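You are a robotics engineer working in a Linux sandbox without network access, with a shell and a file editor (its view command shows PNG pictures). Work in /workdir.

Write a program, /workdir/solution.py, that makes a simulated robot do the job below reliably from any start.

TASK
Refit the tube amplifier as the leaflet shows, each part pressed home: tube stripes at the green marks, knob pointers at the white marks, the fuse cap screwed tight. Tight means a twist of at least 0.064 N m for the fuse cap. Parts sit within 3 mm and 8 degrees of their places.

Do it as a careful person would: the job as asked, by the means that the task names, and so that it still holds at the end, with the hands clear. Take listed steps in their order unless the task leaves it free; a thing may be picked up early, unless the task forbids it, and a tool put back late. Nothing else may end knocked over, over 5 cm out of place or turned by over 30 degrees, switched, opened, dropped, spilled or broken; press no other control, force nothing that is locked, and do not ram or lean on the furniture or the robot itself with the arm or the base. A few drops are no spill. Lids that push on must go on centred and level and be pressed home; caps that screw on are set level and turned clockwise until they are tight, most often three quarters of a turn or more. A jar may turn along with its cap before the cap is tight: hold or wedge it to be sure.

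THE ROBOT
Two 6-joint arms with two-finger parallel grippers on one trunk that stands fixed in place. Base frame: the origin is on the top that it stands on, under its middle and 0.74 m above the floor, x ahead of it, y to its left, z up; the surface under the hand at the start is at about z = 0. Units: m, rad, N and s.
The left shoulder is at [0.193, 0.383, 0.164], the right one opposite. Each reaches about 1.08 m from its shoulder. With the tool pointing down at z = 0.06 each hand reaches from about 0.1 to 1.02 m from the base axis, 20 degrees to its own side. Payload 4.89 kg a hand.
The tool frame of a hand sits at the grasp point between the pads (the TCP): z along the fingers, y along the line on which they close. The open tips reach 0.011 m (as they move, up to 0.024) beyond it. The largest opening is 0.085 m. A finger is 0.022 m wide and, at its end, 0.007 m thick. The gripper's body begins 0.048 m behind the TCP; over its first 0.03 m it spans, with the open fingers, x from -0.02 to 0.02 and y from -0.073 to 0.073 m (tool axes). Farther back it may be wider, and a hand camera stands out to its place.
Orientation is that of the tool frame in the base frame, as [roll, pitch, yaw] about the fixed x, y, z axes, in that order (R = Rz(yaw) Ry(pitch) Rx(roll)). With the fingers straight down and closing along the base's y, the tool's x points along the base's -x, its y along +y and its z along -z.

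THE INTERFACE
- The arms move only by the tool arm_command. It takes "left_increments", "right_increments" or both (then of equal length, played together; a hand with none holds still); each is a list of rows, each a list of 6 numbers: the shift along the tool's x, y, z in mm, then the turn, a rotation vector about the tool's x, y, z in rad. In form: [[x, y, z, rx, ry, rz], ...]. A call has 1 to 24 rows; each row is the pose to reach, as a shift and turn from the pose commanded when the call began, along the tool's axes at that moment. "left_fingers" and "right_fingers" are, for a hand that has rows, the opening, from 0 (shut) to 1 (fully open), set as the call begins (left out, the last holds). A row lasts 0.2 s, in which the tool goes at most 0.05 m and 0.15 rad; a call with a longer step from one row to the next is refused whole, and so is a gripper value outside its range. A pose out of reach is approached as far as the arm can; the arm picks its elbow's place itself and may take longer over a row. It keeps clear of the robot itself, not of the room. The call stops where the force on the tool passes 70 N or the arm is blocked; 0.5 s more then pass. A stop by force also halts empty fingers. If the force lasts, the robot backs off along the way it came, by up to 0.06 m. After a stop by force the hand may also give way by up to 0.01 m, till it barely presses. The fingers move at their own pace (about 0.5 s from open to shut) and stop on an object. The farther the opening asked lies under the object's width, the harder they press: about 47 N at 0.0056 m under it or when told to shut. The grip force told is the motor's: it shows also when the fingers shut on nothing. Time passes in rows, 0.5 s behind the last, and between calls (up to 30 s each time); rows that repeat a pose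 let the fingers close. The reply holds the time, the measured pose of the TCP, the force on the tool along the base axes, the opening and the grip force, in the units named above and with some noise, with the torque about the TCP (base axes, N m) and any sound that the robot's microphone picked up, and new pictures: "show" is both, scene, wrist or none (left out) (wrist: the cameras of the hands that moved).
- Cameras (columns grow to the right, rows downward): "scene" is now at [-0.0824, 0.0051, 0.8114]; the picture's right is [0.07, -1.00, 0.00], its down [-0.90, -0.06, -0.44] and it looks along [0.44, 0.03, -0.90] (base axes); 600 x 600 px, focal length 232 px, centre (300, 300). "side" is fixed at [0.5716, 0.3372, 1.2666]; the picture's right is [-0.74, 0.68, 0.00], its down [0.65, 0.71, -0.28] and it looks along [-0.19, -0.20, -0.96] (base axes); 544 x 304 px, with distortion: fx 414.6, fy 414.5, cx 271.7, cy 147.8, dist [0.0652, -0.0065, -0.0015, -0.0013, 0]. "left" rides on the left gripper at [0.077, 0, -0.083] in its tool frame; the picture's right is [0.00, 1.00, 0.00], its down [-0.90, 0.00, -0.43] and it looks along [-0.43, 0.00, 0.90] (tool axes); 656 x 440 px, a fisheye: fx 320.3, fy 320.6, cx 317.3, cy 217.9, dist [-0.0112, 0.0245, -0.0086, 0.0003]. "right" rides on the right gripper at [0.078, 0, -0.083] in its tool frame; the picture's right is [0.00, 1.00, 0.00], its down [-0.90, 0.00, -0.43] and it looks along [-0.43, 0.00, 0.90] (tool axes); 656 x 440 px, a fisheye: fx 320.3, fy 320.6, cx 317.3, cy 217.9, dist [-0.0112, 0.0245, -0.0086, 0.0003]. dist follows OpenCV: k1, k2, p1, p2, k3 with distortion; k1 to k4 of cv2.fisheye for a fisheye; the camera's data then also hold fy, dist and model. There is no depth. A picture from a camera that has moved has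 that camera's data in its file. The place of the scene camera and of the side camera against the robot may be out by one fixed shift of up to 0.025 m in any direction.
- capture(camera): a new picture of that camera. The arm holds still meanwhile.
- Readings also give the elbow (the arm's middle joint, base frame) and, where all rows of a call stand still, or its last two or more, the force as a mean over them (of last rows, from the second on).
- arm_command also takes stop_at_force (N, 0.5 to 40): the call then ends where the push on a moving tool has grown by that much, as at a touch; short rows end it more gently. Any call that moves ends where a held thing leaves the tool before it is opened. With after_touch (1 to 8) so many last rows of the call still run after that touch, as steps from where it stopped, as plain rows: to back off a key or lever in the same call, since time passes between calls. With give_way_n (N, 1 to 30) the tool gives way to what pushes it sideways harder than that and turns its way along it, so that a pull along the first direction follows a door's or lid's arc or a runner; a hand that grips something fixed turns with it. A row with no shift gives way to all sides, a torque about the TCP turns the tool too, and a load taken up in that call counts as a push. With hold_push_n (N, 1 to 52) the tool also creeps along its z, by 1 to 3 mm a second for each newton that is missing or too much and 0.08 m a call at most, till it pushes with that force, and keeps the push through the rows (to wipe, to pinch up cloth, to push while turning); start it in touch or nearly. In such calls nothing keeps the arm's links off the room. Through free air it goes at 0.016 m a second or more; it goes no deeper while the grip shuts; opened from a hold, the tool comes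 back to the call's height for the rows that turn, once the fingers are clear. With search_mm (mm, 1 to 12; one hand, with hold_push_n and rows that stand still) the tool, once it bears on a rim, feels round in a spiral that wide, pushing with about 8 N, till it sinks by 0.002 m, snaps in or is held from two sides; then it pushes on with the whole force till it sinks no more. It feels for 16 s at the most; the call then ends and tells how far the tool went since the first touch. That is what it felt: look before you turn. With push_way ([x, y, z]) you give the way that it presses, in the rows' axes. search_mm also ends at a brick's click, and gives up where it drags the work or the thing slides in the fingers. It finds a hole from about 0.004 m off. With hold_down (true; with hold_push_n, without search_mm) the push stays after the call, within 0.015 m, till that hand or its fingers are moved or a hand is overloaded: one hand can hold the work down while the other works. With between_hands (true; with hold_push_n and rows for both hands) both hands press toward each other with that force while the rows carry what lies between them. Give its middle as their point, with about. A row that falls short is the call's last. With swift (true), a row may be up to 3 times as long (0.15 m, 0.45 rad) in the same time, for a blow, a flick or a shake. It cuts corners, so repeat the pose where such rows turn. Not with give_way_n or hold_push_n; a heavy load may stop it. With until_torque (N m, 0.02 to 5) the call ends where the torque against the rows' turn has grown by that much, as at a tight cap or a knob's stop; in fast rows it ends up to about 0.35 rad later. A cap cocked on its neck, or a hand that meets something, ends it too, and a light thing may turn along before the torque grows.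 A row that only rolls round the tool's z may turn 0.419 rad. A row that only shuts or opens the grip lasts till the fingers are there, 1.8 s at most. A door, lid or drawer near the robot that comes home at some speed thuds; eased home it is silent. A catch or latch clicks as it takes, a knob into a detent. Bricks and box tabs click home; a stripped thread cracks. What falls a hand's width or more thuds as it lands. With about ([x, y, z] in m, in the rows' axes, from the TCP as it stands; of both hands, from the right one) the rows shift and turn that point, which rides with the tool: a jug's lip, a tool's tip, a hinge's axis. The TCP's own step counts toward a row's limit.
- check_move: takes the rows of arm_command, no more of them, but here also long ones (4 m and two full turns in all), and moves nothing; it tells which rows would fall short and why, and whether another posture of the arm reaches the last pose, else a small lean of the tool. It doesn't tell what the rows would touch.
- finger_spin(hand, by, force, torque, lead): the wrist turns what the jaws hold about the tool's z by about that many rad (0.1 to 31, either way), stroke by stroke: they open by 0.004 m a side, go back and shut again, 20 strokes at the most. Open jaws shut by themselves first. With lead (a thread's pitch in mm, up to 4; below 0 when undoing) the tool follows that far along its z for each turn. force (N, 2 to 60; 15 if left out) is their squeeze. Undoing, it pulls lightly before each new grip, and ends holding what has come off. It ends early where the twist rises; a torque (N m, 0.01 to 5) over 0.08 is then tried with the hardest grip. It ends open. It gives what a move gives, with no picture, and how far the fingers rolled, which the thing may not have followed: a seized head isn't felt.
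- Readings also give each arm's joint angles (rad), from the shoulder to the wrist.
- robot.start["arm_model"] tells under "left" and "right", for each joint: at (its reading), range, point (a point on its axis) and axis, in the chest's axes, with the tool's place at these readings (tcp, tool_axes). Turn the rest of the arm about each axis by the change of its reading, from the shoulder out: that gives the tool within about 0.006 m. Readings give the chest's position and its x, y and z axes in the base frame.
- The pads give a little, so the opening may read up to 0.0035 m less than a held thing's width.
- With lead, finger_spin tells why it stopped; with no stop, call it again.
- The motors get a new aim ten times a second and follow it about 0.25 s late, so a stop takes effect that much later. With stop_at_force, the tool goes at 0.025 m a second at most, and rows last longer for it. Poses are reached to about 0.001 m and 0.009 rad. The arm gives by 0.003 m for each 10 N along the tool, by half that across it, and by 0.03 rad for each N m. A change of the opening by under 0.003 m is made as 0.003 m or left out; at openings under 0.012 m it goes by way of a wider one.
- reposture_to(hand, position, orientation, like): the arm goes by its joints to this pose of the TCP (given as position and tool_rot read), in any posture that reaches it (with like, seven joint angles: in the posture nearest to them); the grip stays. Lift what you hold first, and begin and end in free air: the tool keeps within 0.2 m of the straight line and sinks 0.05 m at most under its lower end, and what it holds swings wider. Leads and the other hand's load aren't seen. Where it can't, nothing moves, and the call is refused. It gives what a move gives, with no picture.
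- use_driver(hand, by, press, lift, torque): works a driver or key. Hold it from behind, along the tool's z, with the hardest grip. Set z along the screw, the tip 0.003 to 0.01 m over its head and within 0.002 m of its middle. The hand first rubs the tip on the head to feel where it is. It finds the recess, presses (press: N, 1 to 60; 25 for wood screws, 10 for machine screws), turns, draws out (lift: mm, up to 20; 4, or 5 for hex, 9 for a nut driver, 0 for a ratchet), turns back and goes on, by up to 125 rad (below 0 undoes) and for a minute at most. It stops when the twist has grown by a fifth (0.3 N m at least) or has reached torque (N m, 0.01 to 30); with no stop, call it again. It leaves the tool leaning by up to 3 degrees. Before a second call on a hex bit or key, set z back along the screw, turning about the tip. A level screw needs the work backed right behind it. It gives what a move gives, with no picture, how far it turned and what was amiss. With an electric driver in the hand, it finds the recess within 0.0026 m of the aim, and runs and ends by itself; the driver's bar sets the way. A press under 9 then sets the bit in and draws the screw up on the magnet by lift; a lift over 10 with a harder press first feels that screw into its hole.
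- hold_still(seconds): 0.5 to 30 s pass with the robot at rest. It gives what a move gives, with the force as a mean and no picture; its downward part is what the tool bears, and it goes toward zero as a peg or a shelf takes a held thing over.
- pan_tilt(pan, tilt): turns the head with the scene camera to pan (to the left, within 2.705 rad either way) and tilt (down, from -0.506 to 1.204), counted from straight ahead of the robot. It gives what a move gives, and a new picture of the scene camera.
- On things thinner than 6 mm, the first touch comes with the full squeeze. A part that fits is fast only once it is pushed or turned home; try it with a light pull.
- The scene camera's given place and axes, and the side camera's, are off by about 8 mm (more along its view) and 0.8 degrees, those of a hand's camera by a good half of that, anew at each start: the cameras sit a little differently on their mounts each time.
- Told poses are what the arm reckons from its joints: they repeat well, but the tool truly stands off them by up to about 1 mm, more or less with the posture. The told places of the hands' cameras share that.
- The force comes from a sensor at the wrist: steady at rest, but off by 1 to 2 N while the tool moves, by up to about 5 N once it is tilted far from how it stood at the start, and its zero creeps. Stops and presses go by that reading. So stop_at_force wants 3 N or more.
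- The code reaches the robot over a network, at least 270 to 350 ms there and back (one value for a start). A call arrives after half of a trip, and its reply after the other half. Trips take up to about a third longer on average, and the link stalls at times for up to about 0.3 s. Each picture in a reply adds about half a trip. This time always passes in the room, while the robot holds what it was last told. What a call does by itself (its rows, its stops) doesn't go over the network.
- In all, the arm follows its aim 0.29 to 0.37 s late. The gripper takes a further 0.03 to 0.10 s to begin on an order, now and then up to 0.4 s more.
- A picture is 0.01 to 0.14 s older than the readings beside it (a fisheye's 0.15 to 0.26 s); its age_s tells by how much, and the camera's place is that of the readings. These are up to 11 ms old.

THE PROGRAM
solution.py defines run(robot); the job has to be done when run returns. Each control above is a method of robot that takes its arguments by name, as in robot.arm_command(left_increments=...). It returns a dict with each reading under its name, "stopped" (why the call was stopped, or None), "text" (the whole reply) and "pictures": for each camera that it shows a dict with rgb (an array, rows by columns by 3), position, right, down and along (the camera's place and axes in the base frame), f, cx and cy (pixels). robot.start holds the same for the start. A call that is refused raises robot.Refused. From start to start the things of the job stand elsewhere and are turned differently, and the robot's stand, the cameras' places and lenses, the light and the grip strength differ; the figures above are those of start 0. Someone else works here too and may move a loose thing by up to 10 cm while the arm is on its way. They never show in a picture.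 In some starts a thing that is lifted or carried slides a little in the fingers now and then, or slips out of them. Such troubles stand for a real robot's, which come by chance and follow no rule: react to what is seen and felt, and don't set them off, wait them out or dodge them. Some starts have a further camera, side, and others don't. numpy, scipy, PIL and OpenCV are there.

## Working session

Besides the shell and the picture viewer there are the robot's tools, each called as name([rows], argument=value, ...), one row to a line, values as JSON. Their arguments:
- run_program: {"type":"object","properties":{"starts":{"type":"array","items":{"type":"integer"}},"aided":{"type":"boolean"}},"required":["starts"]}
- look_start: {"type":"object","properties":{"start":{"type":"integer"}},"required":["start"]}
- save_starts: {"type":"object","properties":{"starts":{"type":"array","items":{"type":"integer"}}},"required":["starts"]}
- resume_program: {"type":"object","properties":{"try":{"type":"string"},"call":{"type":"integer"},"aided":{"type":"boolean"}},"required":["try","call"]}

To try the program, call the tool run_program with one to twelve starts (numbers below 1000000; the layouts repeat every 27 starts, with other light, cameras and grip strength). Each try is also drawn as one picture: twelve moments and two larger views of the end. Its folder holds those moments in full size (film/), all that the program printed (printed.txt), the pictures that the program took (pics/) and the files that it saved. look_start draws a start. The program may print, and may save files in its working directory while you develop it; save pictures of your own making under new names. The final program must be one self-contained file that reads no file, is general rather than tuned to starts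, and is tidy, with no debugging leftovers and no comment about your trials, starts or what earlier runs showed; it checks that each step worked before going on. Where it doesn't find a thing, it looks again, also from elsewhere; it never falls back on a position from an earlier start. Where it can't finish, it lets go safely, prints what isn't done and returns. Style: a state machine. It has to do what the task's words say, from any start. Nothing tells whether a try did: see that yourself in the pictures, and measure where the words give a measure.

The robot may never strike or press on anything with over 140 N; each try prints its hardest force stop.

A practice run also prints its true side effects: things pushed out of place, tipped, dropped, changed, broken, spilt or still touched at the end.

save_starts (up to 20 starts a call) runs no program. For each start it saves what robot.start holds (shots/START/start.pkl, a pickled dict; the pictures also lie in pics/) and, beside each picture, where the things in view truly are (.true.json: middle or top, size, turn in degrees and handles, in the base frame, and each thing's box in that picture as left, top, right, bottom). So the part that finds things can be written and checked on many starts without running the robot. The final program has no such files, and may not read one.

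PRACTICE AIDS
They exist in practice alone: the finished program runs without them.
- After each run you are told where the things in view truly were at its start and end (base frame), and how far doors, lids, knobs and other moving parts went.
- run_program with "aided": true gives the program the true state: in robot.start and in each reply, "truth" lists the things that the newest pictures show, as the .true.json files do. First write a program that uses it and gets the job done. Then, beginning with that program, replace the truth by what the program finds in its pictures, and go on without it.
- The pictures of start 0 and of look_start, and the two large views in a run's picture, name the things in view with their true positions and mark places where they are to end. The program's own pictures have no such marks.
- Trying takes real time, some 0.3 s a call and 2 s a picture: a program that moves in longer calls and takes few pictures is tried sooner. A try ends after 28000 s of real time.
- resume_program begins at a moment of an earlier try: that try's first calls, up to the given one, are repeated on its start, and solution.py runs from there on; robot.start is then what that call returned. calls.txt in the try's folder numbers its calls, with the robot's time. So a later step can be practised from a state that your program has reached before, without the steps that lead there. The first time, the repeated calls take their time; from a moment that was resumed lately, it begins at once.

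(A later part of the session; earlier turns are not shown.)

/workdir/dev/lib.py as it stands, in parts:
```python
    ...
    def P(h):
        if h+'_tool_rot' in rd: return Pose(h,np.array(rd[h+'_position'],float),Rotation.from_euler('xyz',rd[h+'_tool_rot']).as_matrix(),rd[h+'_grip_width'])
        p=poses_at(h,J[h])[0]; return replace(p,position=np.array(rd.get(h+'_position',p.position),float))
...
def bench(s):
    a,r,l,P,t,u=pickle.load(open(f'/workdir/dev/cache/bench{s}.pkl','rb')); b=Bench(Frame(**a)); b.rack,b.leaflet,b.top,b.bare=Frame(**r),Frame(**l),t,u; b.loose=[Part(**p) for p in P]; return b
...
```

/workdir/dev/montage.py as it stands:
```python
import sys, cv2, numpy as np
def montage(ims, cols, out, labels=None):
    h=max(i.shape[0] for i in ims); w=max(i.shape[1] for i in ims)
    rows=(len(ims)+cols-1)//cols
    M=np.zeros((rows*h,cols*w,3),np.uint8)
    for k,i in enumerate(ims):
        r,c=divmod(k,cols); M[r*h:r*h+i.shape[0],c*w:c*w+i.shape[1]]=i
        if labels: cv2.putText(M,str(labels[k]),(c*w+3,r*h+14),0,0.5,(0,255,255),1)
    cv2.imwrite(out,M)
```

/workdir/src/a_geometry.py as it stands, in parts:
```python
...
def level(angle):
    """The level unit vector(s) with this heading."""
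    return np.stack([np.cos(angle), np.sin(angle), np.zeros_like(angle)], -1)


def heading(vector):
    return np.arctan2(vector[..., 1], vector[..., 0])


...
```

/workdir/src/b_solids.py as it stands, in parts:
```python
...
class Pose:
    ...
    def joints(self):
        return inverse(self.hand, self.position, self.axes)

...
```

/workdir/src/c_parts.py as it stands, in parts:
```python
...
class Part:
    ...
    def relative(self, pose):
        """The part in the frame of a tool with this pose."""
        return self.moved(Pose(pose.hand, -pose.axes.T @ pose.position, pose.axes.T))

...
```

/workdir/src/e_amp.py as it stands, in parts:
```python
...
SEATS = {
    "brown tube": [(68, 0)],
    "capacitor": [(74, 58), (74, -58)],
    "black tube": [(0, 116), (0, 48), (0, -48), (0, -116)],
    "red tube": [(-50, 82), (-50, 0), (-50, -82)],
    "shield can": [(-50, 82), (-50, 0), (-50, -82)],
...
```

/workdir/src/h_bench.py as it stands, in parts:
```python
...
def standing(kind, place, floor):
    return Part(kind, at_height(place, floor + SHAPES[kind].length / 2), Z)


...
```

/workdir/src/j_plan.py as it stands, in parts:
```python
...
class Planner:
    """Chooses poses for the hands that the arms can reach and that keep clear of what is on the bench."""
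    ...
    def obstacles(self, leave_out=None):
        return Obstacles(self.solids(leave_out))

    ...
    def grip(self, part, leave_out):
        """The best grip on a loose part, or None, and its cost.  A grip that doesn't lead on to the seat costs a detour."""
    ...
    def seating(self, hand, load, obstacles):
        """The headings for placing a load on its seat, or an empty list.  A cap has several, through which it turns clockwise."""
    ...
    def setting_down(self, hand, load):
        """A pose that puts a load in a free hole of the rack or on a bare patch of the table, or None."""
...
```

```bash
cd /workdir; cat src/f_fit.py src/g_find.py
```

```text
# ---------------------------------------------------------------- fitting a part's shape to pictures

TWO_ENDED = ("capacitor", "shield can")
FOOT_BLUENESS, HOLE_CONTRAST, STRIPE_CONTRAST, POINTER_CONTRAST = 0.48, 0.5, 0.3, 0.15
EDGE_WEIGHT, SLIDE_GAIN = 0.3, 1.22
# Shifts along the tool's x, y and z and turns about its x and y: those that a grip leaves open, and those of a slide.
GRIP_DOUBT = np.array([1 * MM, 0.3 * MM, 0.6 * MM, 0.01, 0.008])
SLIDE_SPREAD = np.array([3 * MM, 0.3 * MM, 3 * MM, 0.01, 0.06])


def spun(vectors, angles):
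    """Vectors of the xz plane, turned about z."""
    return vectors[..., :1] * level(angles) + vectors[..., 2:] * Z


def unhidden(shape, points, viewer):
    """Which points of a shape's skin the shape itself doesn't hide; all in the shape's own axes."""
    towards = points[:, None] + unit(viewer - points)[:, None] * np.arange(4, 60, 4)[:, None] * MM
    return (np.hypot(towards[..., 0], towards[..., 1]) > shape.radius_at(towards[..., 2]) - 1.5 * MM).all(1)


def edges(shape, viewer, crisp):
    """The edges of a shape as seen from a point of its xz plane: places, the ways out across them, the colours inside.

    The crisp ones leave out the glass, take in what has no colour of its own, and follow the rims more closely."""
    corners, slopes, normals = shape.corners, shape.slopes, shape.normals
    paints, found = [None if colour == ("glass" if crisp else "mirror") else colour for colour in shape.colours], []
    for k, colour in enumerate(paints):
        count = int((shape.heights[k + 1] - shape.heights[k]) / (3 * MM))
        if colour and count:
            stations = np.linspace(corners[k], corners[k + 1], 2 * count + 1)[1::2]
            cosine = (stations[:, 0] - normals[k, 2] / normals[k, 0] * (viewer[2] - stations[:, 2])) / (viewer[0] + 1e-9)
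            stations, angles = stations[np.abs(cosine) < 1], np.arccos(cosine[np.abs(cosine) < 1])
            for side in (angles, -angles):
                found += [(p, n, colour) for p, n in zip(spun(stations, side), spun(normals[k], side))]
        if k and shape.radii[k] > 0:
            before = paints[k - 1]
            angles = np.linspace(0, 2 * np.pi, max(12, int(shape.radii[k] * (6 if crisp else 2) / MM)), endpoint=False)
            rim = spun(corners[k], angles)
            rays = unit(viewer - rim)
            lower, upper = ((spun(normals[j], angles) * rays).sum(-1) > 0.03 for j in (k - 1, k))
            across = unit(np.cross(level(angles + np.pi / 2), rays))
            for inside, shown, outward in ((before, lower & ~(upper & (before == colour)), slopes[k - 1]),
                                           (colour, upper & ~(lower & bool(before)), -slopes[k])):
                ways = across * np.sign((across * spun(outward, angles)).sum(-1, keepdims=True))
                found += [(p, n, inside) for p, n in zip(rim[shown], ways[shown]) if inside]
    points, ways, colours = (np.array(column) for column in zip(*found))
    seen = unhidden(shape, points, viewer)
    return points[seen], ways[seen], colours[seen]


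def spots(shape, viewer):
    """Places on the faces of a shape that have its telling colour and are turned to the viewer."""
    angles = np.linspace(0, 2 * np.pi, 12, endpoint=False)
    found = [np.zeros((0, 3))]
    for k in np.flatnonzero(np.array(shape.colours) == shape.telling):
        for share in (0.45, 0.75):
            ring = spun(shape.corners[k] + share * (shape.corners[k + 1] - shape.corners[k]), angles)
            found.append(ring[(spun(shape.normals[k], angles) * unit(viewer - ring)).sum(-1) > 0.25])
    points = np.vstack(found)
    return points[unhidden(shape, points, viewer)]


class Evidence:
    """How well one view bears out poses of a part that lie near its present one."""

    def __init__(self, view, part, in_sight, crisp=False):
        axes = frame_about(part.axis, view.place - part.middle)
        viewer = (view.place - part.middle) @ axes
        visible = lambda local: view.shows(part.middle + local @ axes.T) & in_sight(part.middle + local @ axes.T, view.place)
        points, ways, colours = edges(part.shape, viewer, crisp)
        seen, faces = visible(points), spots(part.shape, viewer)
        self.view, self.points, self.colours = view, points[seen] @ axes.T, colours[seen]
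        self.telling, self.spots = part.shape.telling, faces[visible(faces)] @ axes.T
        places = part.middle + self.points
        self.ways = unit(view.pixel(places + 0.1 * MM * ways[seen] @ axes.T) - view.pixel(places))
        self.pixel_size = np.linalg.norm(part.middle - view.place) / view.focal[0]
        self.share = seen.mean()
        self.weight = self.share * (MM / self.pixel_size) ** 2

    def edge_scores(self, middles, turns, blur):
        """Each edge counts for its contrast, and for having the right colour inside and not outside."""
        view = self.view
        pixels = view.pixel(middles[:, None] + self.points @ turns)
        total = 0.0
        for reach in (max(1.0, 0.4 * blur / self.pixel_size), max(2.0, blur / self.pixel_size)):
            inside, outside = pixels - reach * self.ways, pixels + reach * self.ways
            contrast = np.linalg.norm((view.read(view.tint, inside) - view.read(view.tint, outside)) / (0.12, 0.12, 0.4), axis=-1)
            total = total + (contrast / (1 + contrast)).sum(1)
            for colour in COLOURS.keys() & self.colours:
                image, chosen = view.likeness(colour), self.colours == colour
                total = total + (view.read(image, inside[:, chosen]) - 0.8 * view.read(image, outside[:, chosen])).sum(1)
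        return total / (4 * len(self.points))

    def spot_likeness(self, middles, turns):
        return self.view.sample(self.view.likeness(self.telling), middles[:, None] + self.spots @ turns)

    def nearest_edges(self, points):
        """Where the picture's steepest slopes lie next to the edges at these points, and from 0 to 1 how clear they are."""
        pixels, steps = self.view.pixel(points), np.arange(-4.5, 4.6, 0.5)
        lines = pixels[:, None] + steps[:, None] * self.ways[:, None]
        colours = np.mean([self.view.read(self.view.rgb, lines + side * self.ways[:, None, ::-1] * (1, -1)) for side in (-1, 0, 1)], 0)
        slopes = np.linalg.norm(colours[:, 3:] - colours[:, :-3], axis=-1) / (colours.mean((1, 2))[:, None] + 0.1)
        steps = steps[3:] - 0.75
        best = np.clip((slopes * np.exp(-steps ** 2 / 8)).argmax(1), 1, len(steps) - 2)
        before, top, after = (slopes[np.arange(len(best)), best + k] for k in (-1, 0, 1))
        found = steps[best] + np.clip(0.25 * (before - after) / np.minimum(before - 2 * top + after, -1e-6), -0.5, 0.5)
        return pixels + found[:, None] * self.ways, top ** 2 / (top ** 2 + 0.2 ** 2)


def always(points, eye):
    return np.ones(len(points), bool)


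def narrow_down(score, offsets, spread, rounds, count=120):
    """Sample offsets around these, keep the best and sample again more narrowly.  Returns them, the spread and the score."""
    random = np.random.default_rng(rounds)
    for _ in range(rounds):
        trials = offsets + random.normal(size=(count, len(offsets))) @ spread.T
        scores = score(trials)
        best = np.argsort(-scores)[:count // 8]
        offsets = trials[best].mean(0)
        spread = np.linalg.cholesky(np.cov(trials[best].T) + 0.12 * spread @ spread.T)
    return offsets, spread, float(scores[best].mean())


def rate(part, evidence, middles, axes):
    """How well the evidence about a part bears out these poses near its own."""
    turns = Rotation.from_rotvec(np.cross(axes, part.axis)).as_matrix()
    blur = min(np.linalg.norm(middles.std(0)), 0.7 * part.shape.radius)
    edge_score = np.average([e.edge_scores(middles, turns, blur) for e in evidence], 0, [e.weight for e in evidence])
    likeness = np.hstack([e.spot_likeness(middles, turns) for e in evidence])
    return edge_score + 0.15 * (likeness - 0.5).sum(1) / (likeness.shape[1] + 1)


def gather(part, views, in_sight, crisp=False):
    """The evidence of the views that show a part best."""
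    return sorted((e for e in (Evidence(view, part, in_sight, crisp) for view in views) if e.share > 0.2), key=lambda e: -e.weight)[:4]


def fit(part, views, freedom, spread, doubt, in_sight=always, stages=(2, 3, 4), crisp=False):
    """The pose of a part that agrees best with the views.

    freedom gives middles and axes for rows of offsets from a part's pose, spread is how widely to sample these
    at first, and doubt the offsets that cost a hundredth of the score."""
    def score(trials):
        return rate(part, evidence, *freedom(start, trials)) - 0.01 * ((trials / doubt) ** 2).sum(1)

    start, offsets, spread = part, np.zeros(len(spread)), np.diag(np.array(spread, float))
    views = [view for view in views if view.shows(np.array([part.at(0.0), part.middle, part.at(part.shape.length)])).any()]
    views = sorted(views, key=lambda view: np.linalg.norm(view.place - part.middle))[:6]
    for rounds in stages:
        evidence = gather(part, views, in_sight, crisp)
        if not evidence:
            return replace(part, score=0.0)
        offsets, spread, best = narrow_down(score, offsets, spread, rounds)
        (middle,), (axis,) = freedom(start, offsets[None])
        part, views = replace(part, middle=middle, axis=axis, score=best), [e.view for e in evidence]
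    return part


def polish(part, views, freedom, doubt, in_sight=always):
    """A part, moved till its edges lie on those of the pictures to a fraction of a pixel.

    Its offsets are doubted as they grow beyond the given sizes."""
    def places(offsets):
        (middle,), (axis,) = freedom(part, offsets[None])
        return [middle + e.points @ turn(np.cross(axis, part.axis), 1.0) for e in evidence]

    def errors(offsets):
        misses = np.concatenate([((e.view.pixel(points) - pixels) * e.ways).sum(1) for e, points, pixels in zip(evidence, places(offsets), found)])
        return np.r_[np.sign(misses) * np.sqrt(EDGE_WEIGHT * np.concatenate(clear) * np.log1p((misses / 0.5) ** 2)), offsets / doubt]

    offsets, evidence = np.zeros(len(doubt)), gather(part, views, in_sight, crisp=True)
    for _ in range(4 if evidence else 0):
        found, clear = zip(*[e.nearest_edges(points) for e, points in zip(evidence, places(offsets))])
        offsets = least_squares(errors, offsets, x_scale=doubt, max_nfev=8).x
    (middle,), (axis,) = freedom(part, offsets[None])
    return replace(part, middle=middle, axis=axis)


def agreement(part, views, in_sight):
    """The share of a part's edges that the pictures show clearly, and within about a pixel of their places."""
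    shares = []
    for e in gather(part, views, in_sight, crisp=True):
        pixels, clear = e.nearest_edges(part.middle + e.points)
        shares.append(np.mean(clear * np.exp(-0.8 * ((pixels - e.view.pixel(part.middle + e.points)) ** 2).sum(1))))
    return np.mean(shares or 0.0)


def best_polished(guesses, views, freedom, doubt, in_sight):
    return max((polish(guess, views, freedom, doubt, in_sight) for guess in guesses), key=lambda part: agreement(part, views, in_sight))


def resting(part, offsets):
    """The poses of a part that lies or leans on a level floor, for shifts along x and y and changes of its heading and rise."""
    rise = np.arcsin(part.axis[2])
    rises = rise + offsets[:, 3]
    axes = level(heading(part.axis) + offsets[:, 2]) * np.cos(rises[:, None]) + Z * np.sin(rises[:, None])
    return part.middle + np.c_[offsets[:, :2], part.shape.support(rises) - part.shape.support(rise)], axes


def upright(part, offsets):
    """The poses of a standing part, for shifts along x and y."""
    return part.middle + np.c_[offsets, np.zeros(len(offsets))], np.tile(part.axis, (len(offsets), 1))


def fit_resting(part, views, reach, in_sight=always, lean=0.01):
    return fit(part, views, resting, (reach, reach, 25 * reach, lean), (0.03, 0.03, 1.0, 3 * lean), in_sight)


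def fit_upright(part, views, reach, in_sight=always):
    return fit(part, views, upright, (reach, reach), (3 * reach, 3 * reach), in_sight)


def fit_held(part, tool, views, in_sight):
    """Fit a part between the pads of a tool with these axes.

    It is taken to sit nearly as it was gripped, unless the pictures agree much better with another pose."""
    def between_pads(part, offsets):
        return part.middle + offsets[:, :3] @ tool.T, Rotation.from_rotvec(offsets[:, 3:] @ tool.T[:2]).apply(part.axis)

    kept = polish(part, views, between_pads, GRIP_DOUBT, in_sight)
    if part.kind == "fuse":
        return kept
    spread = SLIDE_SPREAD * (1, 1, 1, 1, min(1.0, part.shape.length / 0.06))
    guesses = [fit(part, views, between_pads, reach * spread, 4 * spread, in_sight, (3, 4), crisp) for reach, crisp in product((0.7, 1.5), (False, True))]
    slid = best_polished(guesses + [part], views, between_pads, spread, in_sight)
    return slid if agreement(slid, views, in_sight) > SLIDE_GAIN * agreement(kept, views, in_sight) else kept


def fit_plate(views, colour, corners, frame, reach, swing):
    """The frame in which a flat four-cornered face of this colour stands, and how well its edges show."""
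    corners, share = np.array(corners) * MM, np.linspace(0.05, 0.95, 10)[:, None]
    sides = np.roll(corners, -1, 0) - corners
    edge = np.vstack([corner + share * side for corner, side in zip(corners, sides)])
    inward = np.repeat(unit(np.roll(sides, -1, 0)), len(share), 0)

    def score(trials):
        blur = np.clip(1.5 * trials[:, :2].std(0).max(), 2 * MM, 0.08)
        turns = Rotation.from_rotvec((frame.angle + trials[:, 2:]) * Z).as_matrix().transpose(0, 2, 1)
        total, seen = 0.0, 0.0
        for depth in (blur, 0.4 * blur):
            inside, outside = (frame.origin + (trials * (1, 1, 0))[:, None] + (edge + d * inward) @ turns for d in (depth, -depth))
            for view in views:
                a, b, image = view.pixel(inside), view.pixel(outside), view.likeness(colour)
                both = view.read(view.open_pixels, a) * view.read(view.open_pixels, b)
                total, seen = total + (both * (view.read(image, a) - view.read(image, b))).sum(1), seen + both.sum(1)
        return total / (seen.max() + 1)

    views = sorted(views, key=lambda view: -view.shows(frame(edge)).sum())[:8]
    offsets, _, best = narrow_down(score, np.zeros(3), np.diag([reach, reach, swing]), 11, 200)
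    return Frame(frame.origin + offsets * (1, 1, 0), frame.angle + offsets[2]), best


def read_stripe(part, view, in_sight):
    """A tube with what this view shows of its white stripe.

    Where the base mirrors the lamps overhead it tells nothing, since a glint looks much like a stripe."""
    shape, axes = part.shape, frame_about(part.axis, view.place - part.middle)
    angles, base = np.radians(np.arange(-120, 121)), shape.colours.index("glass")
    line = np.linspace(shape.corners[base - 1] + 2.5 * MM * Z, shape.corners[base] - 2.5 * MM * Z, 8)
    points, sides = part.middle + spun(line[:, None], angles) @ axes.T, level(angles) @ axes.T
    rays = unit(view.place - points)
    slant = (sides * rays).sum(-1)
    seen = view.shows(points) & in_sight(points.reshape(-1, 3), view.place).reshape(8, -1)
    seen &= (slant > 0.12) & (2 * slant * sides[:, 2] - rays[..., 2] < 0.3)
    light = np.ma.masked_array(view.sample(view.tint, points)[..., 1:].sum(-1), ~seen | (seen.sum(0) < 3))
    profile = np.ma.median(light, 0).filled(np.nan)
    mean = np.convolve(profile, np.ones(9) / 9, "same")
    rise = mean[20:-20] - np.maximum(mean[4:-36], mean[36:-4])
    if not (rise > STRIPE_CONTRAST).any():
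        blank = sides[20:-20][np.isfinite(rise)][5:-5:5]
        refuted = part.mark is not None and (blank @ part.mark > 0.97).sum() > 4
        return replace(part, mark=None if refuted else part.mark, blank=np.vstack([part.blank, blank]))
    best = 20 + np.nanargmax(rise)
    window = slice(best - 16, best + 17)
    excess = np.nan_to_num(profile[window] - mean[best] + 0.7 * np.nanmax(rise)).clip(1e-9)
    return replace(part, mark=axes @ level(np.average(angles[window], weights=excess)))


def read_pointer(part, view):
    """A knob with the direction of the dark bar on its top."""
    def darkness(angle):
        way = axes @ level(angle)
        strip = grid(part.at(part.shape.length) + 5.5 * MM * way, np.cross(part.axis, way), way, 5 * MM, 3.5 * MM, step)
        light = ndimage.gaussian_filter(view.sample(view.tint, strip)[..., 2], 1.5)
        return np.minimum(light[:, :-20], light[:, 20:]) - light[:, 10:-10]

    axes, step = frame_about(part.axis), 0.2 * MM
    angle = max(np.radians(np.arange(0, 360, 6)), key=lambda angle: darkness(angle).mean(0).max())
    for _ in range(2):
        dark = darkness(angle)
        if dark.mean(0).max() < POINTER_CONTRAST:
            return part
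        weights = (dark - 0.5 * dark.max(1, keepdims=True)).clip(1e-9)
        middles = weights @ np.arange(dark.shape[1]) / weights.sum(1)
        angle += np.arctan(np.polyfit(np.arange(len(dark)), middles, 1, w=dark.max(1).clip(1e-3))[0])
    return replace(part, mark=axes @ level(angle))


def topness(kind, view, end, axes):
    """From 1 where an end looks like a top to -1 where it looks like a foot.

    The top of a can has a small hole and its foot is wide open; only the foot of a capacitor is blue."""
    circle = level(np.linspace(0, 2 * np.pi, 24, endpoint=False)) @ axes.T
    if kind == "capacitor":
        return np.tanh(5 * (FOOT_BLUENESS - np.median(view.sample(view.tint, end + 4 * MM * circle) @ (-1, 1, -0.3))))
    middles = end + np.array(list(product(np.arange(-3, 3.1, 0.5), np.arange(-1, 1.1, 0.5)))) @ axes.T[:2] * MM
    rings = view.sample(view.tint, middles[:, None, None] + np.array([2.5, 5.8, 9.8, 13])[:, None, None] * MM * circle)
    inner, rim, outer = np.median(np.linalg.norm(np.diff(rings, axis=1) / (0.1, 0.1, 0.3), axis=-1), -1).T
    return np.tanh(2 * ((rim - (inner + outer) / 2).max() - HOLE_CONTRAST))


def read_end(part, view, in_sight):
    """A can or capacitor with what this view shows of its nearer end, its axis reversed if the views so far call for it."""
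    side = np.sign((view.place - part.middle) @ part.axis)
    end, axes = part.middle + side * part.shape.length / 2 * part.axis, frame_about(part.axis, view.place - part.middle)
    slant, face = unit(view.place - end) @ part.axis, end + 7 * MM * np.vstack([axes.T[:2], -axes.T[:2]])
    if side * slant < 0.3 or not (view.shows(face) & in_sight(face, view.place)).all():
        return part
    part = replace(part, certainty=part.certainty + slant * topness(part.kind, view, end, axes))
    return part if part.certainty >= 0 else part.reversed()


def read_details(part, view, in_sight=always):
    """The part with what this view shows of its stripe, its pointer or its ends."""
    if part.kind in TUBES:
        return read_stripe(part, view, in_sight)
    if part.kind in TWO_ENDED:
        return read_end(part, view, in_sight)
    return read_pointer(part, view) if part.kind == "knob" else part


# ---------------------------------------------------------------- finding things on the table

RACK_Z, RACK_HALF, RACK_PITCH = 0.02, 100, 0.066
LEAFLET_HALF, LEAFLET_DEPTH, LEAFLET_HEIGHT = 211, 150, 275
MAP_STEP = 2 * MM


def summits(values, least, apart, count):
    """The indices of the highest summits of a map, so many pixels apart."""
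    values, found = values.astype(np.float32), []
    while len(found) < count and values.max() > least:
        found.append(np.unravel_index(values.argmax(), values.shape))
        cv2.circle(values, (int(found[-1][1]), int(found[-1][0])), int(apart), 0.0, -1)
    return found


class TableMap:
    """What the views show on a level plane over the table, where these solids don't hide it."""

    def __init__(self, views, z, solids=()):
        self.points = table_points(z, MAP_STEP)
        self.sights = []
        for view in views:
            near = np.linalg.norm((self.points - view.place)[..., :2], axis=-1) < 1.2 * (view.place[2] - z)
            pixels = view.pixel(self.points[near])
            seen = view.read(view.without(view.open_pixels, [solid.skin() for solid in solids]), pixels) > 0.99
            near[near] = seen
            weight = (view.place[2] - z) ** 4 / ((self.points[near] - view.place) ** 2).sum(-1) ** 3
            self.sights.append((view, near, pixels[seen], weight))
        self.colours = {}

    @cached_property
    def covered(self):
        """One where no view sees the ground, zero where some view does or none looks."""
        least = np.full(self.points.shape[:2], 2, np.float32)
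        for view, where, pixels, _ in self.sights:
            least[where] = np.minimum(least[where], view.read(cv2.blur(0.15 / (0.15 + view.ground), (3, 3)), pixels))
        return np.where(least > 1.5, 0, least)

    def colour(self, name):
        if name not in self.colours:
            total, weights = np.zeros((2,) + self.points.shape[:2], np.float32)
            for view, where, pixels, weight in self.sights:
                total[where] += weight * view.read(view.likeness(name), pixels)
                weights[where] += weight
            self.colours[name] = total / (weights + 1e-6)
        return self.colours[name]

    def response(self, shape, axis, floor):
        """How well each place would suit a part with this axis: covered under it, bare around it, and of its colours."""
        z = self.points[0, 0, 2] - floor - shape.support(np.arcsin(axis[2]))
        patch = grid(z * Z, X, Y, *[shape.length / 2 * np.hypot(axis[0], axis[1]) + shape.radius + 10 * MM] * 2, MAP_STEP)
        height = patch @ axis
        inside = np.linalg.norm(patch - height[..., None] * axis, axis=-1) < shape.radius_at(height)
        apart = ndimage.distance_transform_edt(~inside)
        stretch = np.searchsorted(shape.heights, height) - 1
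        zones = {name: inside & np.isin(stretch, [k for k, c in enumerate(shape.colours) if c == name])
                 for name in set(shape.colours) - {None, "dome", "mirror"}}
        zones = {name: zone for name, zone in zones.items() if zone.any()}
        solid, ring = sum(zones.values()), (apart > 1) & (apart < 4.5)
        total = cv2.filter2D(self.covered, -1, solid / solid.sum() - ring / ring.sum())
        return total + sum(cv2.filter2D(self.colour(name), -1, zone / zone.sum()) for name, zone in zones.items()) / len(zones)

    def guesses(self, kind, axes, floor, allowed, count):
        """The likeliest poses of a part of this kind, the best first."""
        shape = SHAPES[kind]
        responses = np.array([self.response(shape, axis, floor) for axis in axes])
        indices = summits(responses.max(0) * allowed, 0.4, 1.6 * shape.radius / MAP_STEP, count)
        return [Part(kind, at_height(self.points[index], floor + shape.support(np.arcsin(axis[2]))), axis)
                for index in indices for axis in [axes[responses[:, index[0], index[1]].argmax()]]]


def cap_guesses(views, allowed, count):
    """The likeliest places of a standing fuse cap: a red dot in a black ring."""
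    shape = SHAPES["fuse cap"]
    table = TableMap(views, shape.length)
    radius = np.linalg.norm(grid(np.zeros(3), X, Y, 16 * MM, 16 * MM, MAP_STEP), axis=-1) / MM
    dot, ring, around = (zone / zone.sum() for zone in (radius < 4.5, (radius > 6) & (radius < 10), radius > 10))
    response = cv2.filter2D(table.colour("red"), -1, dot - 2 * around) + 0.5 * cv2.filter2D(table.colour("black"), -1, ring)
    return [Part("fuse cap", at_height(table.points[index], shape.length / 2), Z) for index in summits(response * allowed, 0.3, 10, count)]


def lying_axes(kind, rise):
    angles = np.radians(np.arange(0, 360 if kind in TUBES or rise else 180, 12.0))
    return level(angles) * np.cos(rise) + Z * np.sin(rise)


def find_table(views):
    """Masks of the map: the whole table top, and where it is bare."""
    bare = cv2.blur(np.minimum(TableMap(views, 0.0).colour("table"), 1), (5, 5)) > 0.45
    patches = ndimage.label(cv2.morphologyEx(bare.astype(np.uint8), cv2.MORPH_OPEN, np.ones((15, 15))))[0]
    sizes = np.bincount(patches.ravel())
    large = (patches > 0) & (sizes[patches] > 0.03 * sizes[1:].max())
    corners = cv2.boxPoints(cv2.minAreaRect(cv2.findNonZero(large.astype(np.uint8))))
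    top = cv2.fillConvexPoly(np.zeros(bare.shape, np.uint8), corners.astype(np.int32), 1)
    return cv2.erode(top, np.ones((21, 21))) > 0, bare


def read_map(mask, point):
    column, row = np.round((point - TABLE.middle + TABLE.half)[:2] / MAP_STEP).astype(int)
    return 0 <= row < mask.shape[0] and 0 <= column < mask.shape[1] and mask[row, column]


def find_rack(views):
    table = TableMap(views, RACK_Z)
    wood = cv2.blur(np.minimum(table.colour("wood"), 1), (int(2 * RACK_HALF * MM / MAP_STEP),) * 2, borderType=cv2.BORDER_CONSTANT)
    guess = Frame(at_height(table.points[np.unravel_index(wood.argmax(), wood.shape)], 0.0), 0.0)
    corners = [(x * RACK_HALF, y * RACK_HALF, RACK_Z / MM) for x, y in ((-1, -1), (1, -1), (1, 1), (-1, 1))]
    return fit_plate(views, "wood", corners, guess, 0.015, 0.35)


def find_leaflet(views, amplifier):
    corners = [(0, -LEAFLET_HALF, 0), (0, LEAFLET_HALF, 0), (LEAFLET_DEPTH, LEAFLET_HALF, LEAFLET_HEIGHT),
               (LEAFLET_DEPTH, -LEAFLET_HALF, LEAFLET_HEIGHT)]
    guesses = [Frame(amplifier([behind, 0, 0]), amplifier.angle) for behind in (0.14, 0.24)]
    return max((fit_plate(views, "paper", corners, guess, 0.05, 0.1) for guess in guesses), key=lambda found: found[1])
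```

```bash
cd /workdir; cat dev/hook.py; cat dev/dry.py; sed -n 1,40p src/e_amp.py
```

```text
# ================================================================ development wrapper (not part of the final program)
import pickle, time, traceback, resource
RESUME = None
STOP_AFTER = None
class Spy:
    def __init__(s, robot):
        s.r, s.start, s.Refused, s.n, s.calls, s.last = robot, robot.start, robot.Refused, 0, {}, robot.start
    def __getattr__(s, name):
        def call(**kw):
            s.n += 1
            try: reply = getattr(s.r, name)(**kw)
            except s.r.Refused as e:
                LOG(f'   #{s.n} REFUSED {e}'); raise
            s.last = reply
            s.calls[s.n] = (name, kw, {k: v for k, v in reply.items() if k != 'pictures'}, {h: {k: v for k, v in p.items() if k != 'rgb'} for h, p in reply['pictures'].items()})
            ex = [x for x in reply['text'].split('\n') if x and not x.startswith(('clock', 'left_', 'right_', 'chest', 'head', 'left joints', 'right joints', 'truth', 'picture'))]
            opts = {k: v for k, v in kw.items() if not k.endswith(('increments', 'push_way', 'camera'))}
            if name == 'arm_command' and (ex or set(opts) - {'left_fingers', 'right_fingers', 'stop_at_force'}):
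                h = 'left' if 'left_increments' in kw else 'right'
                ex = [('touch' if 'as much as was asked' in x else x[:230]) for x in ex]
                LOG(f"   #{s.n} {h[0]} {opts} {mm(reply[h + '_position'])} F{reply[h + '_ft_force']} Tz{reply[h + '_wrist_torque'][2]} w{reply[h + '_grip_width'] * 1000:.1f} {ex}")
            return reply
        return call
def mm(v): return '(' + ' '.join(f'{x * 1000:.1f}' for x in v) + ')'
def dg(v): return 'None' if v is None else f'{np.degrees(heading(v)):.1f}'
def LOG(x):
    with open('log.txt', 'a') as f: f.write(x + '\n')
def plain(x):
    if isinstance(x, (Part, Frame, Camera)): return (type(x).__name__, {k: plain(v) for k, v in x.__dict__.items()})
    if isinstance(x, Pose): return ('Pose', {k: getattr(x, k) for k in ('hand', 'position', 'axes', 'opening')})
    if isinstance(x, list): return [plain(v) for v in x]
    if isinstance(x, dict): return {k: plain(v) for k, v in x.items()}
    return x
def fancy(x):
    if isinstance(x, tuple) and len(x) == 2 and isinstance(x[0], str) and x[0] in ('Part', 'Frame', 'Camera', 'Pose'): return globals()[x[0]](**{k: fancy(v) for k, v in x[1].items()})
    if isinstance(x, list): return [fancy(v) for v in x]
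    if isinstance(x, dict): return {k: fancy(v) for k, v in x.items()}
    return x
TNAME = {'brown tube': 'brown based', 'black tube': 'black based', 'red tube': 'red based', 'capacitor': 'capacitor', 'shield can': 'shield can', 'knob': 'knob', 'fuse': 'cartridge', 'fuse cap': 'cap '}
def versus(spy, part):
    T = [t for t in spy.last.get('truth', []) if TNAME[part.kind] in t['name'] + ' ' and np.linalg.norm(t['centre'] - part.middle) < 0.04]
    if not T: return ''
    t = min(T, key=lambda t: np.linalg.norm(t['centre'] - part.middle))
    return f" | err{mm(part.middle - t['centre'])} yaw{t['yaw']} tilt{t['tilt']}"
def snapshot(job):
    b = job.bench
    return plain(dict(bench={k: v for k, v in b.__dict__.items()}, load=job.arms.load, cameras=job.arms.cameras, out=job.planner.avoided,
                      index=next((k for k, p in enumerate(b.loose) if p is job.part), None),
                      job={k: v for k, v in job.__dict__.items() if k not in ('arms', 'bench', 'planner', 'views') and not callable(v)}))
def restore(job, snap):
    snap = fancy(snap); job.bench.__dict__.update(snap['bench']); job.arms.load, job.arms.cameras, job.planner.avoided = snap['load'], snap['cameras'], snap['out']
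    job.__dict__.update(snap['job'])
    if snap['index'] is not None: job.part = job.bench.loose[snap['index']]
def run(robot):
    spy = Spy(robot); job = Job(spy); snaps, events = [], []; first = [None]
    if RESUME:
        n, name, snap = [x for x in pickle.load(open(f'/workdir/runs/{RESUME[0]}/dev.pkl', 'rb'))['snaps'] if x[0] == RESUME[1]][0]
        restore(job, snap); spy.n = n; first[0] = State[name]
    def save(): pickle.dump(dict(calls=spy.calls, snaps=snaps, events=events), open('dev.pkl', 'wb'))
    step, look, sight, measure, loc = job.step, job.arms.look, job.sight, job.measure, locate
    def step_(state):
        if first[0]: state, first[0] = first[0], None
        if STOP_AFTER and len(job.bench.fitted) >= STOP_AFTER: return State.FINISH
        snaps.append((spy.n, state.name, snapshot(job)))
        LOG(f"#{spy.n} t{job.arms.reading['clock']:.0f} cpu{time.process_time():.0f} {state.name} {job.kind} {len(job.bench.fitted)}" + (f' {mm(job.part.middle)}' if state.name == 'INSPECT' else ''))
        out = step(state)
        if state.name == 'SURVEY': LOG(f"   missing {[(k, job.bench.missing(k)) for k in SEATS if job.bench.missing(k)]} mem{resource.getrusage(0).ru_maxrss // 1024}")
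        if state.name in ('ENTER', 'PRESS') and job.holder: LOG(f'   depth {job.depth() * 1000:.1f}')
        if state.name in ('SURVEY', 'RELEASE', 'RECOVER', 'TAMP'): save()
        return out
    def look_(hand):
        view = look(hand); view.n = spy.n; return view
    def sight_(hand):
        before = job.part; ok = sight(hand); p = job.part
        events.append(('sight', [spy.n], plain(before), plain(p), ok))
        LOG(f'   #{spy.n} sight {hand[0]} {ok} d{mm(p.middle - before.middle)} s{p.score:.2f} ax{dg(p.axis)}{f' c{p.certainty:.2f}' if p.certainty else ''}{'' if p.mark is None else f' mark{dg(p.mark)} z{p.mark[2]:.2f}'}' + versus(spy, p)); return ok
    def measure_(hand, views, *a, **k):
        before = job.arms.load[hand]; p = measure(hand, views, *a, **k); l = job.arms.load[hand]
        events.append(('measure', [v.n for v in views], hand, plain(before), plain(l)))
        LOG(f'   #{spy.n} measure {hand[0]} foot{mm(l.at(0))} d{mm(l.at(0) - before.at(0))} ax{mm(l.axis)} s{p.score:.2f}{f' c{p.certainty:.2f}' if p.certainty else ''}{'' if l.mark is None else f' mark{l.mark.round(2)} world{dg(p.mark)}'}' + versus(spy, p)); return p
    def loc_(views, amp, *a):
        f, c = loc(views, amp, *a); LOG(f'   locate n{c} d{mm(f.origin - amp.origin)} a{np.degrees(f.angle):.2f}'); return f, c
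    job.step, job.arms.look, job.sight, job.measure = step_, look_, sight_, measure_
    globals().update(locate=loc_, print=lambda *a: LOG('!! ' + ' '.join(map(str, a))))
    try: job.run()
    except Exception: LOG('!! ' + traceback.format_exc()); raise
    finally: save()
from lib import *
import lib
from multiprocessing import Pool
class Fake:
    class Refused(Exception): pass
    def __init__(s,layout):
        st=pickle.load(open(f'/workdir/shots/{layout}/start.pkl','rb')) if os.path.exists(f'/workdir/shots/{layout}/start.pkl') else pickle.load(open('/workdir/shots/0/start.pkl','rb'))
        s.start={k:v for k,v in st.items() if k!='pictures'}; s.r=dict(s.start); s.t=0; s.n=0; s.turned=0; s.log=[]; s.worst={}
    def reply(s,text='',stopped=None): s.n+=1; s.t+=0.9; return dict(s.r,text=text,stopped=stopped,pictures={})
    def capture(s,camera): s.t+=1; return s.reply()
    def arm_command(s,**kw):
        h='left' if 'left_increments' in kw else 'right'; job=s.job; p0=job.arms.pose(h); rows=np.array(kw[h+'_increments']); prev=np.zeros(6); text=''; stopped=None
        assert 1<=len(rows)<=24
        if h+'_fingers' in kw:
            w=kw[h+'_fingers']*0.085
            if w==0 and s.state not in('NUDGE','TAMP'):
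                part=job.arms.carried(other(h)) if job.arms.load[other(h)] else (job.part if s.state=='PICK' else standing('fuse cap',p0.position,0.07))
                w=grip_width(part.relative(p0))
            s.r[h+'_grip_width']=w
        obst=Obstacles(job.planner.solids(job.part if s.state in('PICK','NUDGE') else None)+job.arms.solids(other(h))[:12]); q0=p0.joints
        if s.state=='TAMP' and 'stop_at_force' in kw: rows=rows[rows[:,2]<28.5]
        for r in rows:
            if np.linalg.norm(r[:3]-prev[:3])>50 or np.linalg.norm(rotvec(turn(prev[3:],1).T@turn(r[3:],1)))>0.15: s.log.append(f'LONG ROW in {s.state}')
            s.t+=max(0.2,np.linalg.norm(r[:3]-prev[:3])/25 if 'stop_at_force' in kw else 0); prev=r
            p=Pose(h,p0(r[:3]*MM),p0.axes@turn(r[3:],1),s.r[h+'_grip_width'])
            if p.joints is None: s.log.append(f'no ik {s.state} {p.position.round(3)}'); continue
            if q0 is not None and np.abs(p.joints-q0).max()>0.6: s.log.append(f'joint jump {s.state} {(p.joints-q0).round(2)}')
            q0=p.joints
            room=min(obst.room(p.points(12),0.02),obst.link_room(h,p.joints,0.02)[0]+LINK_MARGIN)
            if room<0.0005: s.log.append(f'TOUCH {s.state} {job.kind} {h} {room*1000:.0f} {p.position.round(3)}')
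            s.r[h+'_position'],s.r[h+'_tool_rot'],s.r[h+'_joint angles']=p.position,Rotation.from_matrix(p.axes).as_euler('xyz'),np.insert(p.joints,2,0)
        s.r[h+'_wrist_torque']=[0,0,0.0]
        if kw.get('hold_push_n',0)>20 and s.state=='PRESS': text='heard: snap'
        if 'until_torque' in kw:
            s.turned+=abs(rows[-1,5])
            if s.turned>13: stopped='torque'; s.r[h+'_wrist_torque']=[0,0,0.3]; s.log.append(f'arc {np.degrees(job.angles[0]):.0f}..{np.degrees(job.angles[-1]):.0f}') if np.ptp(job.angles)<0.5 else 0
        return s.reply(text,stopped)
def one(layout):
    t0=time.process_time(); F=Fake(layout); job=F.job=Job(F); B=bench(layout); rnd=np.random.default_rng(layout); seq=[]
    for p in B.loose:
        if p.kind=='knob': p.mark=level(rnd.uniform(-3.14,3.14))
        if p.kind in TUBES and p.is_upright: p.mark=level(np.pi+rnd.uniform(-.78,.78))
    while B.missing('knob'): B.loose.append(standing('knob',(0.019,-0.291),0))
    job.arms.look=lambda h:F.capture(h); job.calibrate=lambda v:setattr(job.bench,'amplifier',B.amplifier); job.find_amplifier_again=lambda *v:0
    job.bench.survey=lambda v:job.bench.__dict__.update({k:getattr(B,k) for k in('rack','leaflet','top','bare','loose')})
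    def sight(h): job.views=[0]; job.part.certainty=1.0*(job.part.kind in TWO_ENDED); return True
    def measure(h,v):
        l=job.arms.load[h]
        if l.kind in TUBES and l.mark is None and rnd.random()<0.8: l.mark=frame_about(l.axis)@level(rnd.uniform(-3.14,3.14))
        return job.arms.carried(h)
    job.sight,job.measure=sight,measure; lib.locate=lambda v,a,*_:(a,5); lib.print=lambda x:F.log.append(f'[{job.kind}] '+x)
    step=job.step
    def st(x): F.state=x.name; seq.append(x.name); return step(x)
    job.step=st; job.run()
    out=list(dict.fromkeys(x for x in F.log if 'refitted' not in x))
    print(layout,f'cpu{time.process_time()-t0:.0f} t{F.t:.0f} n{F.n}',{k:seq.count(k) for k in('PASS_OVER','NUDGE','SET_DOWN','RECOVER') if k in seq},out[:7],len(out) if len(out)>7 else '',flush=True)
if __name__=='__main__':
    L=[int(a) for a in sys.argv[1:]] or range(27)
    one(L[0]) if len(L)==1 else Pool(2).map(one,L,1)


# ---------------------------------------------------------------- the amplifier

DECK_Z, SOCKET_Z, CLAMP_Z, SHAFT_Z, HOLDER_Z = 0.057, 0.071, 0.067, 0.073, 0.077
SEATS = {
    "brown tube": [(68, 0)],
    "capacitor": [(74, 58), (74, -58)],
    "black tube": [(0, 116), (0, 48), (0, -48), (0, -116)],
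    "red tube": [(-50, 82), (-50, 0), (-50, -82)],
    "shield can": [(-50, 82), (-50, 0), (-50, -82)],
    "fuse": [(-50, -145)],
    "fuse cap": [(-50, -145)],
    "knob": [(-98, 124), (-98, 41), (-98, -41), (-98, -124)],
}
# The height of a part's foot where it meets its seat, where it is home and where the fingers let it go.
MOUTH_Z = {**dict.fromkeys(SEATS, SOCKET_Z), "capacitor": CLAMP_Z, "fuse": HOLDER_Z, "fuse cap": HOLDER_Z, "knob": SHAFT_Z}
HOME_Z = {**dict.fromkeys(SEATS, DECK_Z), "capacitor": 0.056, "fuse cap": 0.066, "knob": 0.0595}
RELEASE_Z = {**HOME_Z, "fuse": 0.066}
TUBES = ("brown tube", "black tube", "red tube")
SOCKETS = np.array([(x * MM, y * MM, SOCKET_Z) for kind in TUBES for x, y in SEATS[kind]])
LANDMARKS = np.vstack([SOCKETS, [(-77.4 * MM, y * MM, DECK_Z) for _, y in SEATS["knob"]]])
DECK_CORNERS = [(-117, -166, 57), (108, -166, 57), (108, 166, 57), (-117, 166, 57)]
PATTERN_STEP = 0.4 * MM


def find_amplifier(view):
    """A first guess of the amplifier's frame, from the pattern of its eight white sockets."""
    step = 2 * MM
    points = grid(at_height(view.tcp, SOCKET_Z), X, Y, 0.3, 0.36, step)
    seen, light = view.shows(points).astype(np.float32), np.log(view.sample(view.grey, points) + 8)
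    mean = lambda width: cv2.GaussianBlur(light * seen, (0, 0), width) / (cv2.GaussianBlur(seen, (0, 0), width) + 1e-6)
    discs = np.clip(mean(4) - mean(11), -0.3, 0.3) * seen
    best = (-np.inf, None)
    for angle in np.radians(np.arange(-60, 61, 1.5)):
        shifts = Frame(np.zeros(3), angle)(SOCKETS)[:, :2] / step
        total = sum(cv2.warpAffine(discs, np.array([[1, 0, -u], [0, 1, -v]]), discs.shape[::-1]) for u, v in shifts)
        row, column = np.unravel_index(total.argmax(), total.shape)
        if total[row, column] > best[0]:
            best = (total[row, column], Frame(at_height(points[row, column], 0.0), angle))
```

```bash
cd /workdir/dev; export OMP_NUM_THREADS=1 OPENBLAS_NUM_THREADS=1; cat lib.py | head -60; cat > t50.py <<'E'
from lib import *
B=bench(25); P=Planner(B)
print(B.amplifier, B.rack)
for p in B.loose: print(p.kind,(p.middle*1000).round(),p.axis.round(2))
B.loose=[p for p in B.loose if p.kind=='knob']
B.fitted=[(k,s) for k in SEATS for s in SEATS[k] if k!='knob']
k=standing('knob',(0.019,-0.291),0); B.loose.append(k)
for a in range(0,360,45):
    k.mark=level(np.radians(a)); g,c=P.grip(k,k)
    print(a,None if g is None else (g.hand,g.joints.round(2),round(np.degrees(heading(g.axes[:,0]))),g.axes[2,2].round(2)),c)
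    if g:
        l=k.relative(g); s=P.setting_down(g.hand,l); print('   ',P.seating(g.hand,l,P.obstacles(k)),None if s is None else s.position.round(3))
E
python t50.py
```

```text
import glob,pickle,json,os,sys,time
sys.path.insert(0,'/workdir/dev')
from montage import montage
for _f in sorted(glob.glob('/workdir/src/*.py')): exec(compile(open(_f).read(),_f,'exec'))
def truth(s):
    T={}
    for f in glob.glob(f'/workdir/shots/{s%27}/pics/*.true.json'):
        for t in json.load(open(f))['things']: T[(t['name'],tuple(t['centre']))]=t
    return list(T.values())
def show(ims,cols,out='/workdir/v/a.png',labels=None,scale=1):
    ims=[np.clip(i,0,255).astype(np.uint8) for i in ims]
    ims=[np.dstack([i]*3) if i.ndim==2 else i[:,:,::-1] for i in ims]
    if scale!=1: ims=[cv2.resize(i,None,fx=scale,fy=scale,interpolation=cv2.INTER_AREA if scale<1 else cv2.INTER_CUBIC) for i in ims]
    montage(ims,cols,out,labels)
def mkview(cam,hand,pic,rd,held=False):
    J={h:np.delete(rd[h+'_joint angles'],2) for h in HANDS}
    def P(h):
        if h+'_tool_rot' in rd: return Pose(h,np.array(rd[h+'_position'],float),Rotation.from_euler('xyz',rd[h+'_tool_rot']).as_matrix(),rd[h+'_grip_width'])
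        p=poses_at(h,J[h])[0]; return replace(p,position=np.array(rd.get(h+'_position',p.position),float))
    B=P(hand).bodies()[:11]; B=B[10:] if held else B+P(other(hand)).bodies()+[x.skin() for x in POST+link_solids('left',J['left'])+link_solids('right',J['right'])]
    v=View(cam,pic,P(hand).position,B); v.hand=hand; v.rd=rd; v.pose=P(hand); return v
def scan(s):
    """calibrated survey views of layout s -> views, amp frame"""
    if 1<=s<=4: raw=[(x[0],x[4],{x[0]+'_position':x[1],'left_joint angles':x[5],'right_joint angles':x[6]}) for x in pickle.load(open(f'/workdir/runs/007_start{s}/scan.pkl','rb'))]
    else: raw=[(x[1],x[2],x[3]) for x in pickle.load(open(f'/workdir/runs/01{2 if s<16 else 4}_start{s}/shots.pkl','rb'))]
    C=pickle.load(open(f'/workdir/dev/cache/cal{s}.pkl','rb')); cams={h:Camera(C[h][0]) for h in HANDS}
    V=[mkview(cams[h],h,pic,rd) for h,pic,rd in raw]
    for h in HANDS: cams[h].table_tint=table_tint([v for v in V if v.hand==h])
    return V,Frame(C['right'][1],C['right'][2]),cams
def shots(run,s):
    S=pickle.load(open(glob.glob(f'/workdir/runs/{run}*/shots.pkl')[0],'rb')); out=[]; cams=scan(s)[2]
    for t,h,pic,rd,m in S:
        cams[h].mount=m; v=mkview(cams[h],h,pic,rd); v.tag=t; out.append(v)
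    return out
def crop(v,p,r=90,im=None):
    u=v.pixel(np.array(p,float)).astype(int); im=np.pad(v.rgb if im is None else im,((300,300),(300,300),(0,0))); return im[u[1]+300-r:u[1]+300+r,u[0]+300-r:u[0]+300+r]
def overlay(v,part,r=90,k=2,gain=1.3):
    u0=v.pixel(part.middle).astype(int); im=cv2.resize(np.clip(crop(v,part.middle,r)*gain,0,255).astype(np.uint8),None,fx=k,fy=k,interpolation=cv2.INTER_CUBIC)
    A=frame_about(part.axis,v.place-part.middle); P=edges(part.shape,(v.place-part.middle)@A,False)[0]@A.T+part.middle
    for u,ok in zip(v.pixel(P),v.shows(P)):
        q=np.round((u-u0+r+0.5)*k-0.5).astype(int)
        if 0<=q.min() and q.max()<2*r*k: im[q[1]:q[1]+2,q[0]:q[0]+2]=(0,255,0) if ok else (255,0,255)
    return im
NAME={'brown based tube':'brown tube','black based tube':'black tube','red based tube':'red tube','blue capacitor':'capacitor','shield can':'shield can','pointer knob':'knob','cartridge fuse':'fuse'}
np.set_printoptions(suppress=True,linewidth=170)
def bench(s):
    a,r,l,P,t,u=pickle.load(open(f'/workdir/dev/cache/bench{s}.pkl','rb')); b=Bench(Frame(**a)); b.rack,b.leaflet,b.top,b.bare=Frame(**r),Frame(**l),t,u; b.loose=[Part(**p) for p in P]; return b
def nearest(V,p):
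    return min([v for v in V if v.shows(np.array([p],float))[0]],key=lambda v:np.linalg.norm(v.place-p))
Frame(origin=array([ 0.25418598, -0.04988564, -0.00016212]), angle=np.float64(0.0005817588637239691)) Frame(origin=array([0.24978199, 0.26441398, 0.        ]), angle=np.float64(0.0024027150093523476))
red tube [250. 200.  42.] [0. 0. 1.]
red tube [184. 265.  42.] [0. 0. 1.]
red tube [250. 331.  42.] [0. 0. 1.]
brown tube [316. 265.  64.] [0. 0. 1.]
black tube [250. 266.  55.] [0. 0. 1.]
fuse [184. 198.  20.] [0. 0. 1.]
capacitor [ 405. -545.   15.] [1.   0.05 0.01]
capacitor [ 436. -266.   15.] [0.18 0.98 0.01]
shield can [428. -80.  19.] [-0.27  0.96 -0.01]
fuse cap [ 332. -360.   13.] [0. 0. 1.]
shield can [ 511. -408.   19.] [-0.11  0.99 -0.  ]
black tube [462. 257.  15.] [-0.69  0.73 -0.02]
knob [ 277. -308.    9.] [0. 0. 1.]
black tube [412. 135.  15.] [ 0.01  1.   -0.01]
shield can [ 268. -461.   19.] [-0.9   0.43 -0.01]
knob [ 82. -88.   9.] [0. 0. 1.]
black tube [ -7. 257.  15.] [ 0.9   0.44 -0.01]
knob [  87. -230.    9.] [0. 0. 1.]
0 ('left', array([1.45, 0.66, 1.6 , 2.42, 1.61, 0.23]), 110, np.float64(-0.99)) 1.7751921905584123
    [np.float64(0.0005817588637239691)] [0.565 0.332 0.03 ]
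45 ('left', array([1.54, 0.69, 1.57, 2.42, 1.88, 1.08]), 155, np.float64(-0.94)) 2.675192190558412
    [np.float64(0.0005817588637239691)] [0.565 0.332 0.03 ]
90 ('left', array([1.45, 0.66, 1.6 , 2.42, 1.61, 0.23]), 110, np.float64(-0.99)) 7.403510721276371
    [] [0.565 0.332 0.03 ]
135 ('left', array([1.45, 0.65, 1.61, 2.43, 1.59, 0.14]), 105, np.float64(-0.99)) 7.333697551196598
    [] [0.565 0.332 0.03 ]
180 ('left', array([1.45, 0.66, 1.6 , 2.42, 1.61, 0.23]), 110, np.float64(-0.99)) 2.0544448708775054
    [np.float64(0.0005817588637239691)] [0.565 0.332 0.03 ]
225 ('left', array([ 1.35,  0.63,  1.71,  2.58,  1.31, -0.8 ]), 55, np.float64(-0.94)) 2.2563131700797734
    [np.float64(0.0005817588637239691)] [0.565 0.332 0.03 ]
270 ('left', array([ 1.4 ,  0.63,  1.75,  2.71,  1.45, -0.33]), 80, np.float64(-0.94)) 2.2563131700797734
    [np.float64(0.0005817588637239691)] [0.565 0.332 0.03 ]
315 ('left', array([1.45, 0.65, 1.61, 2.43, 1.59, 0.14]), 105, np.float64(-0.99)) 1.4959395102393196
    [np.float64(0.0005817588637239691)] [0.565 0.332 0.03 ]
```

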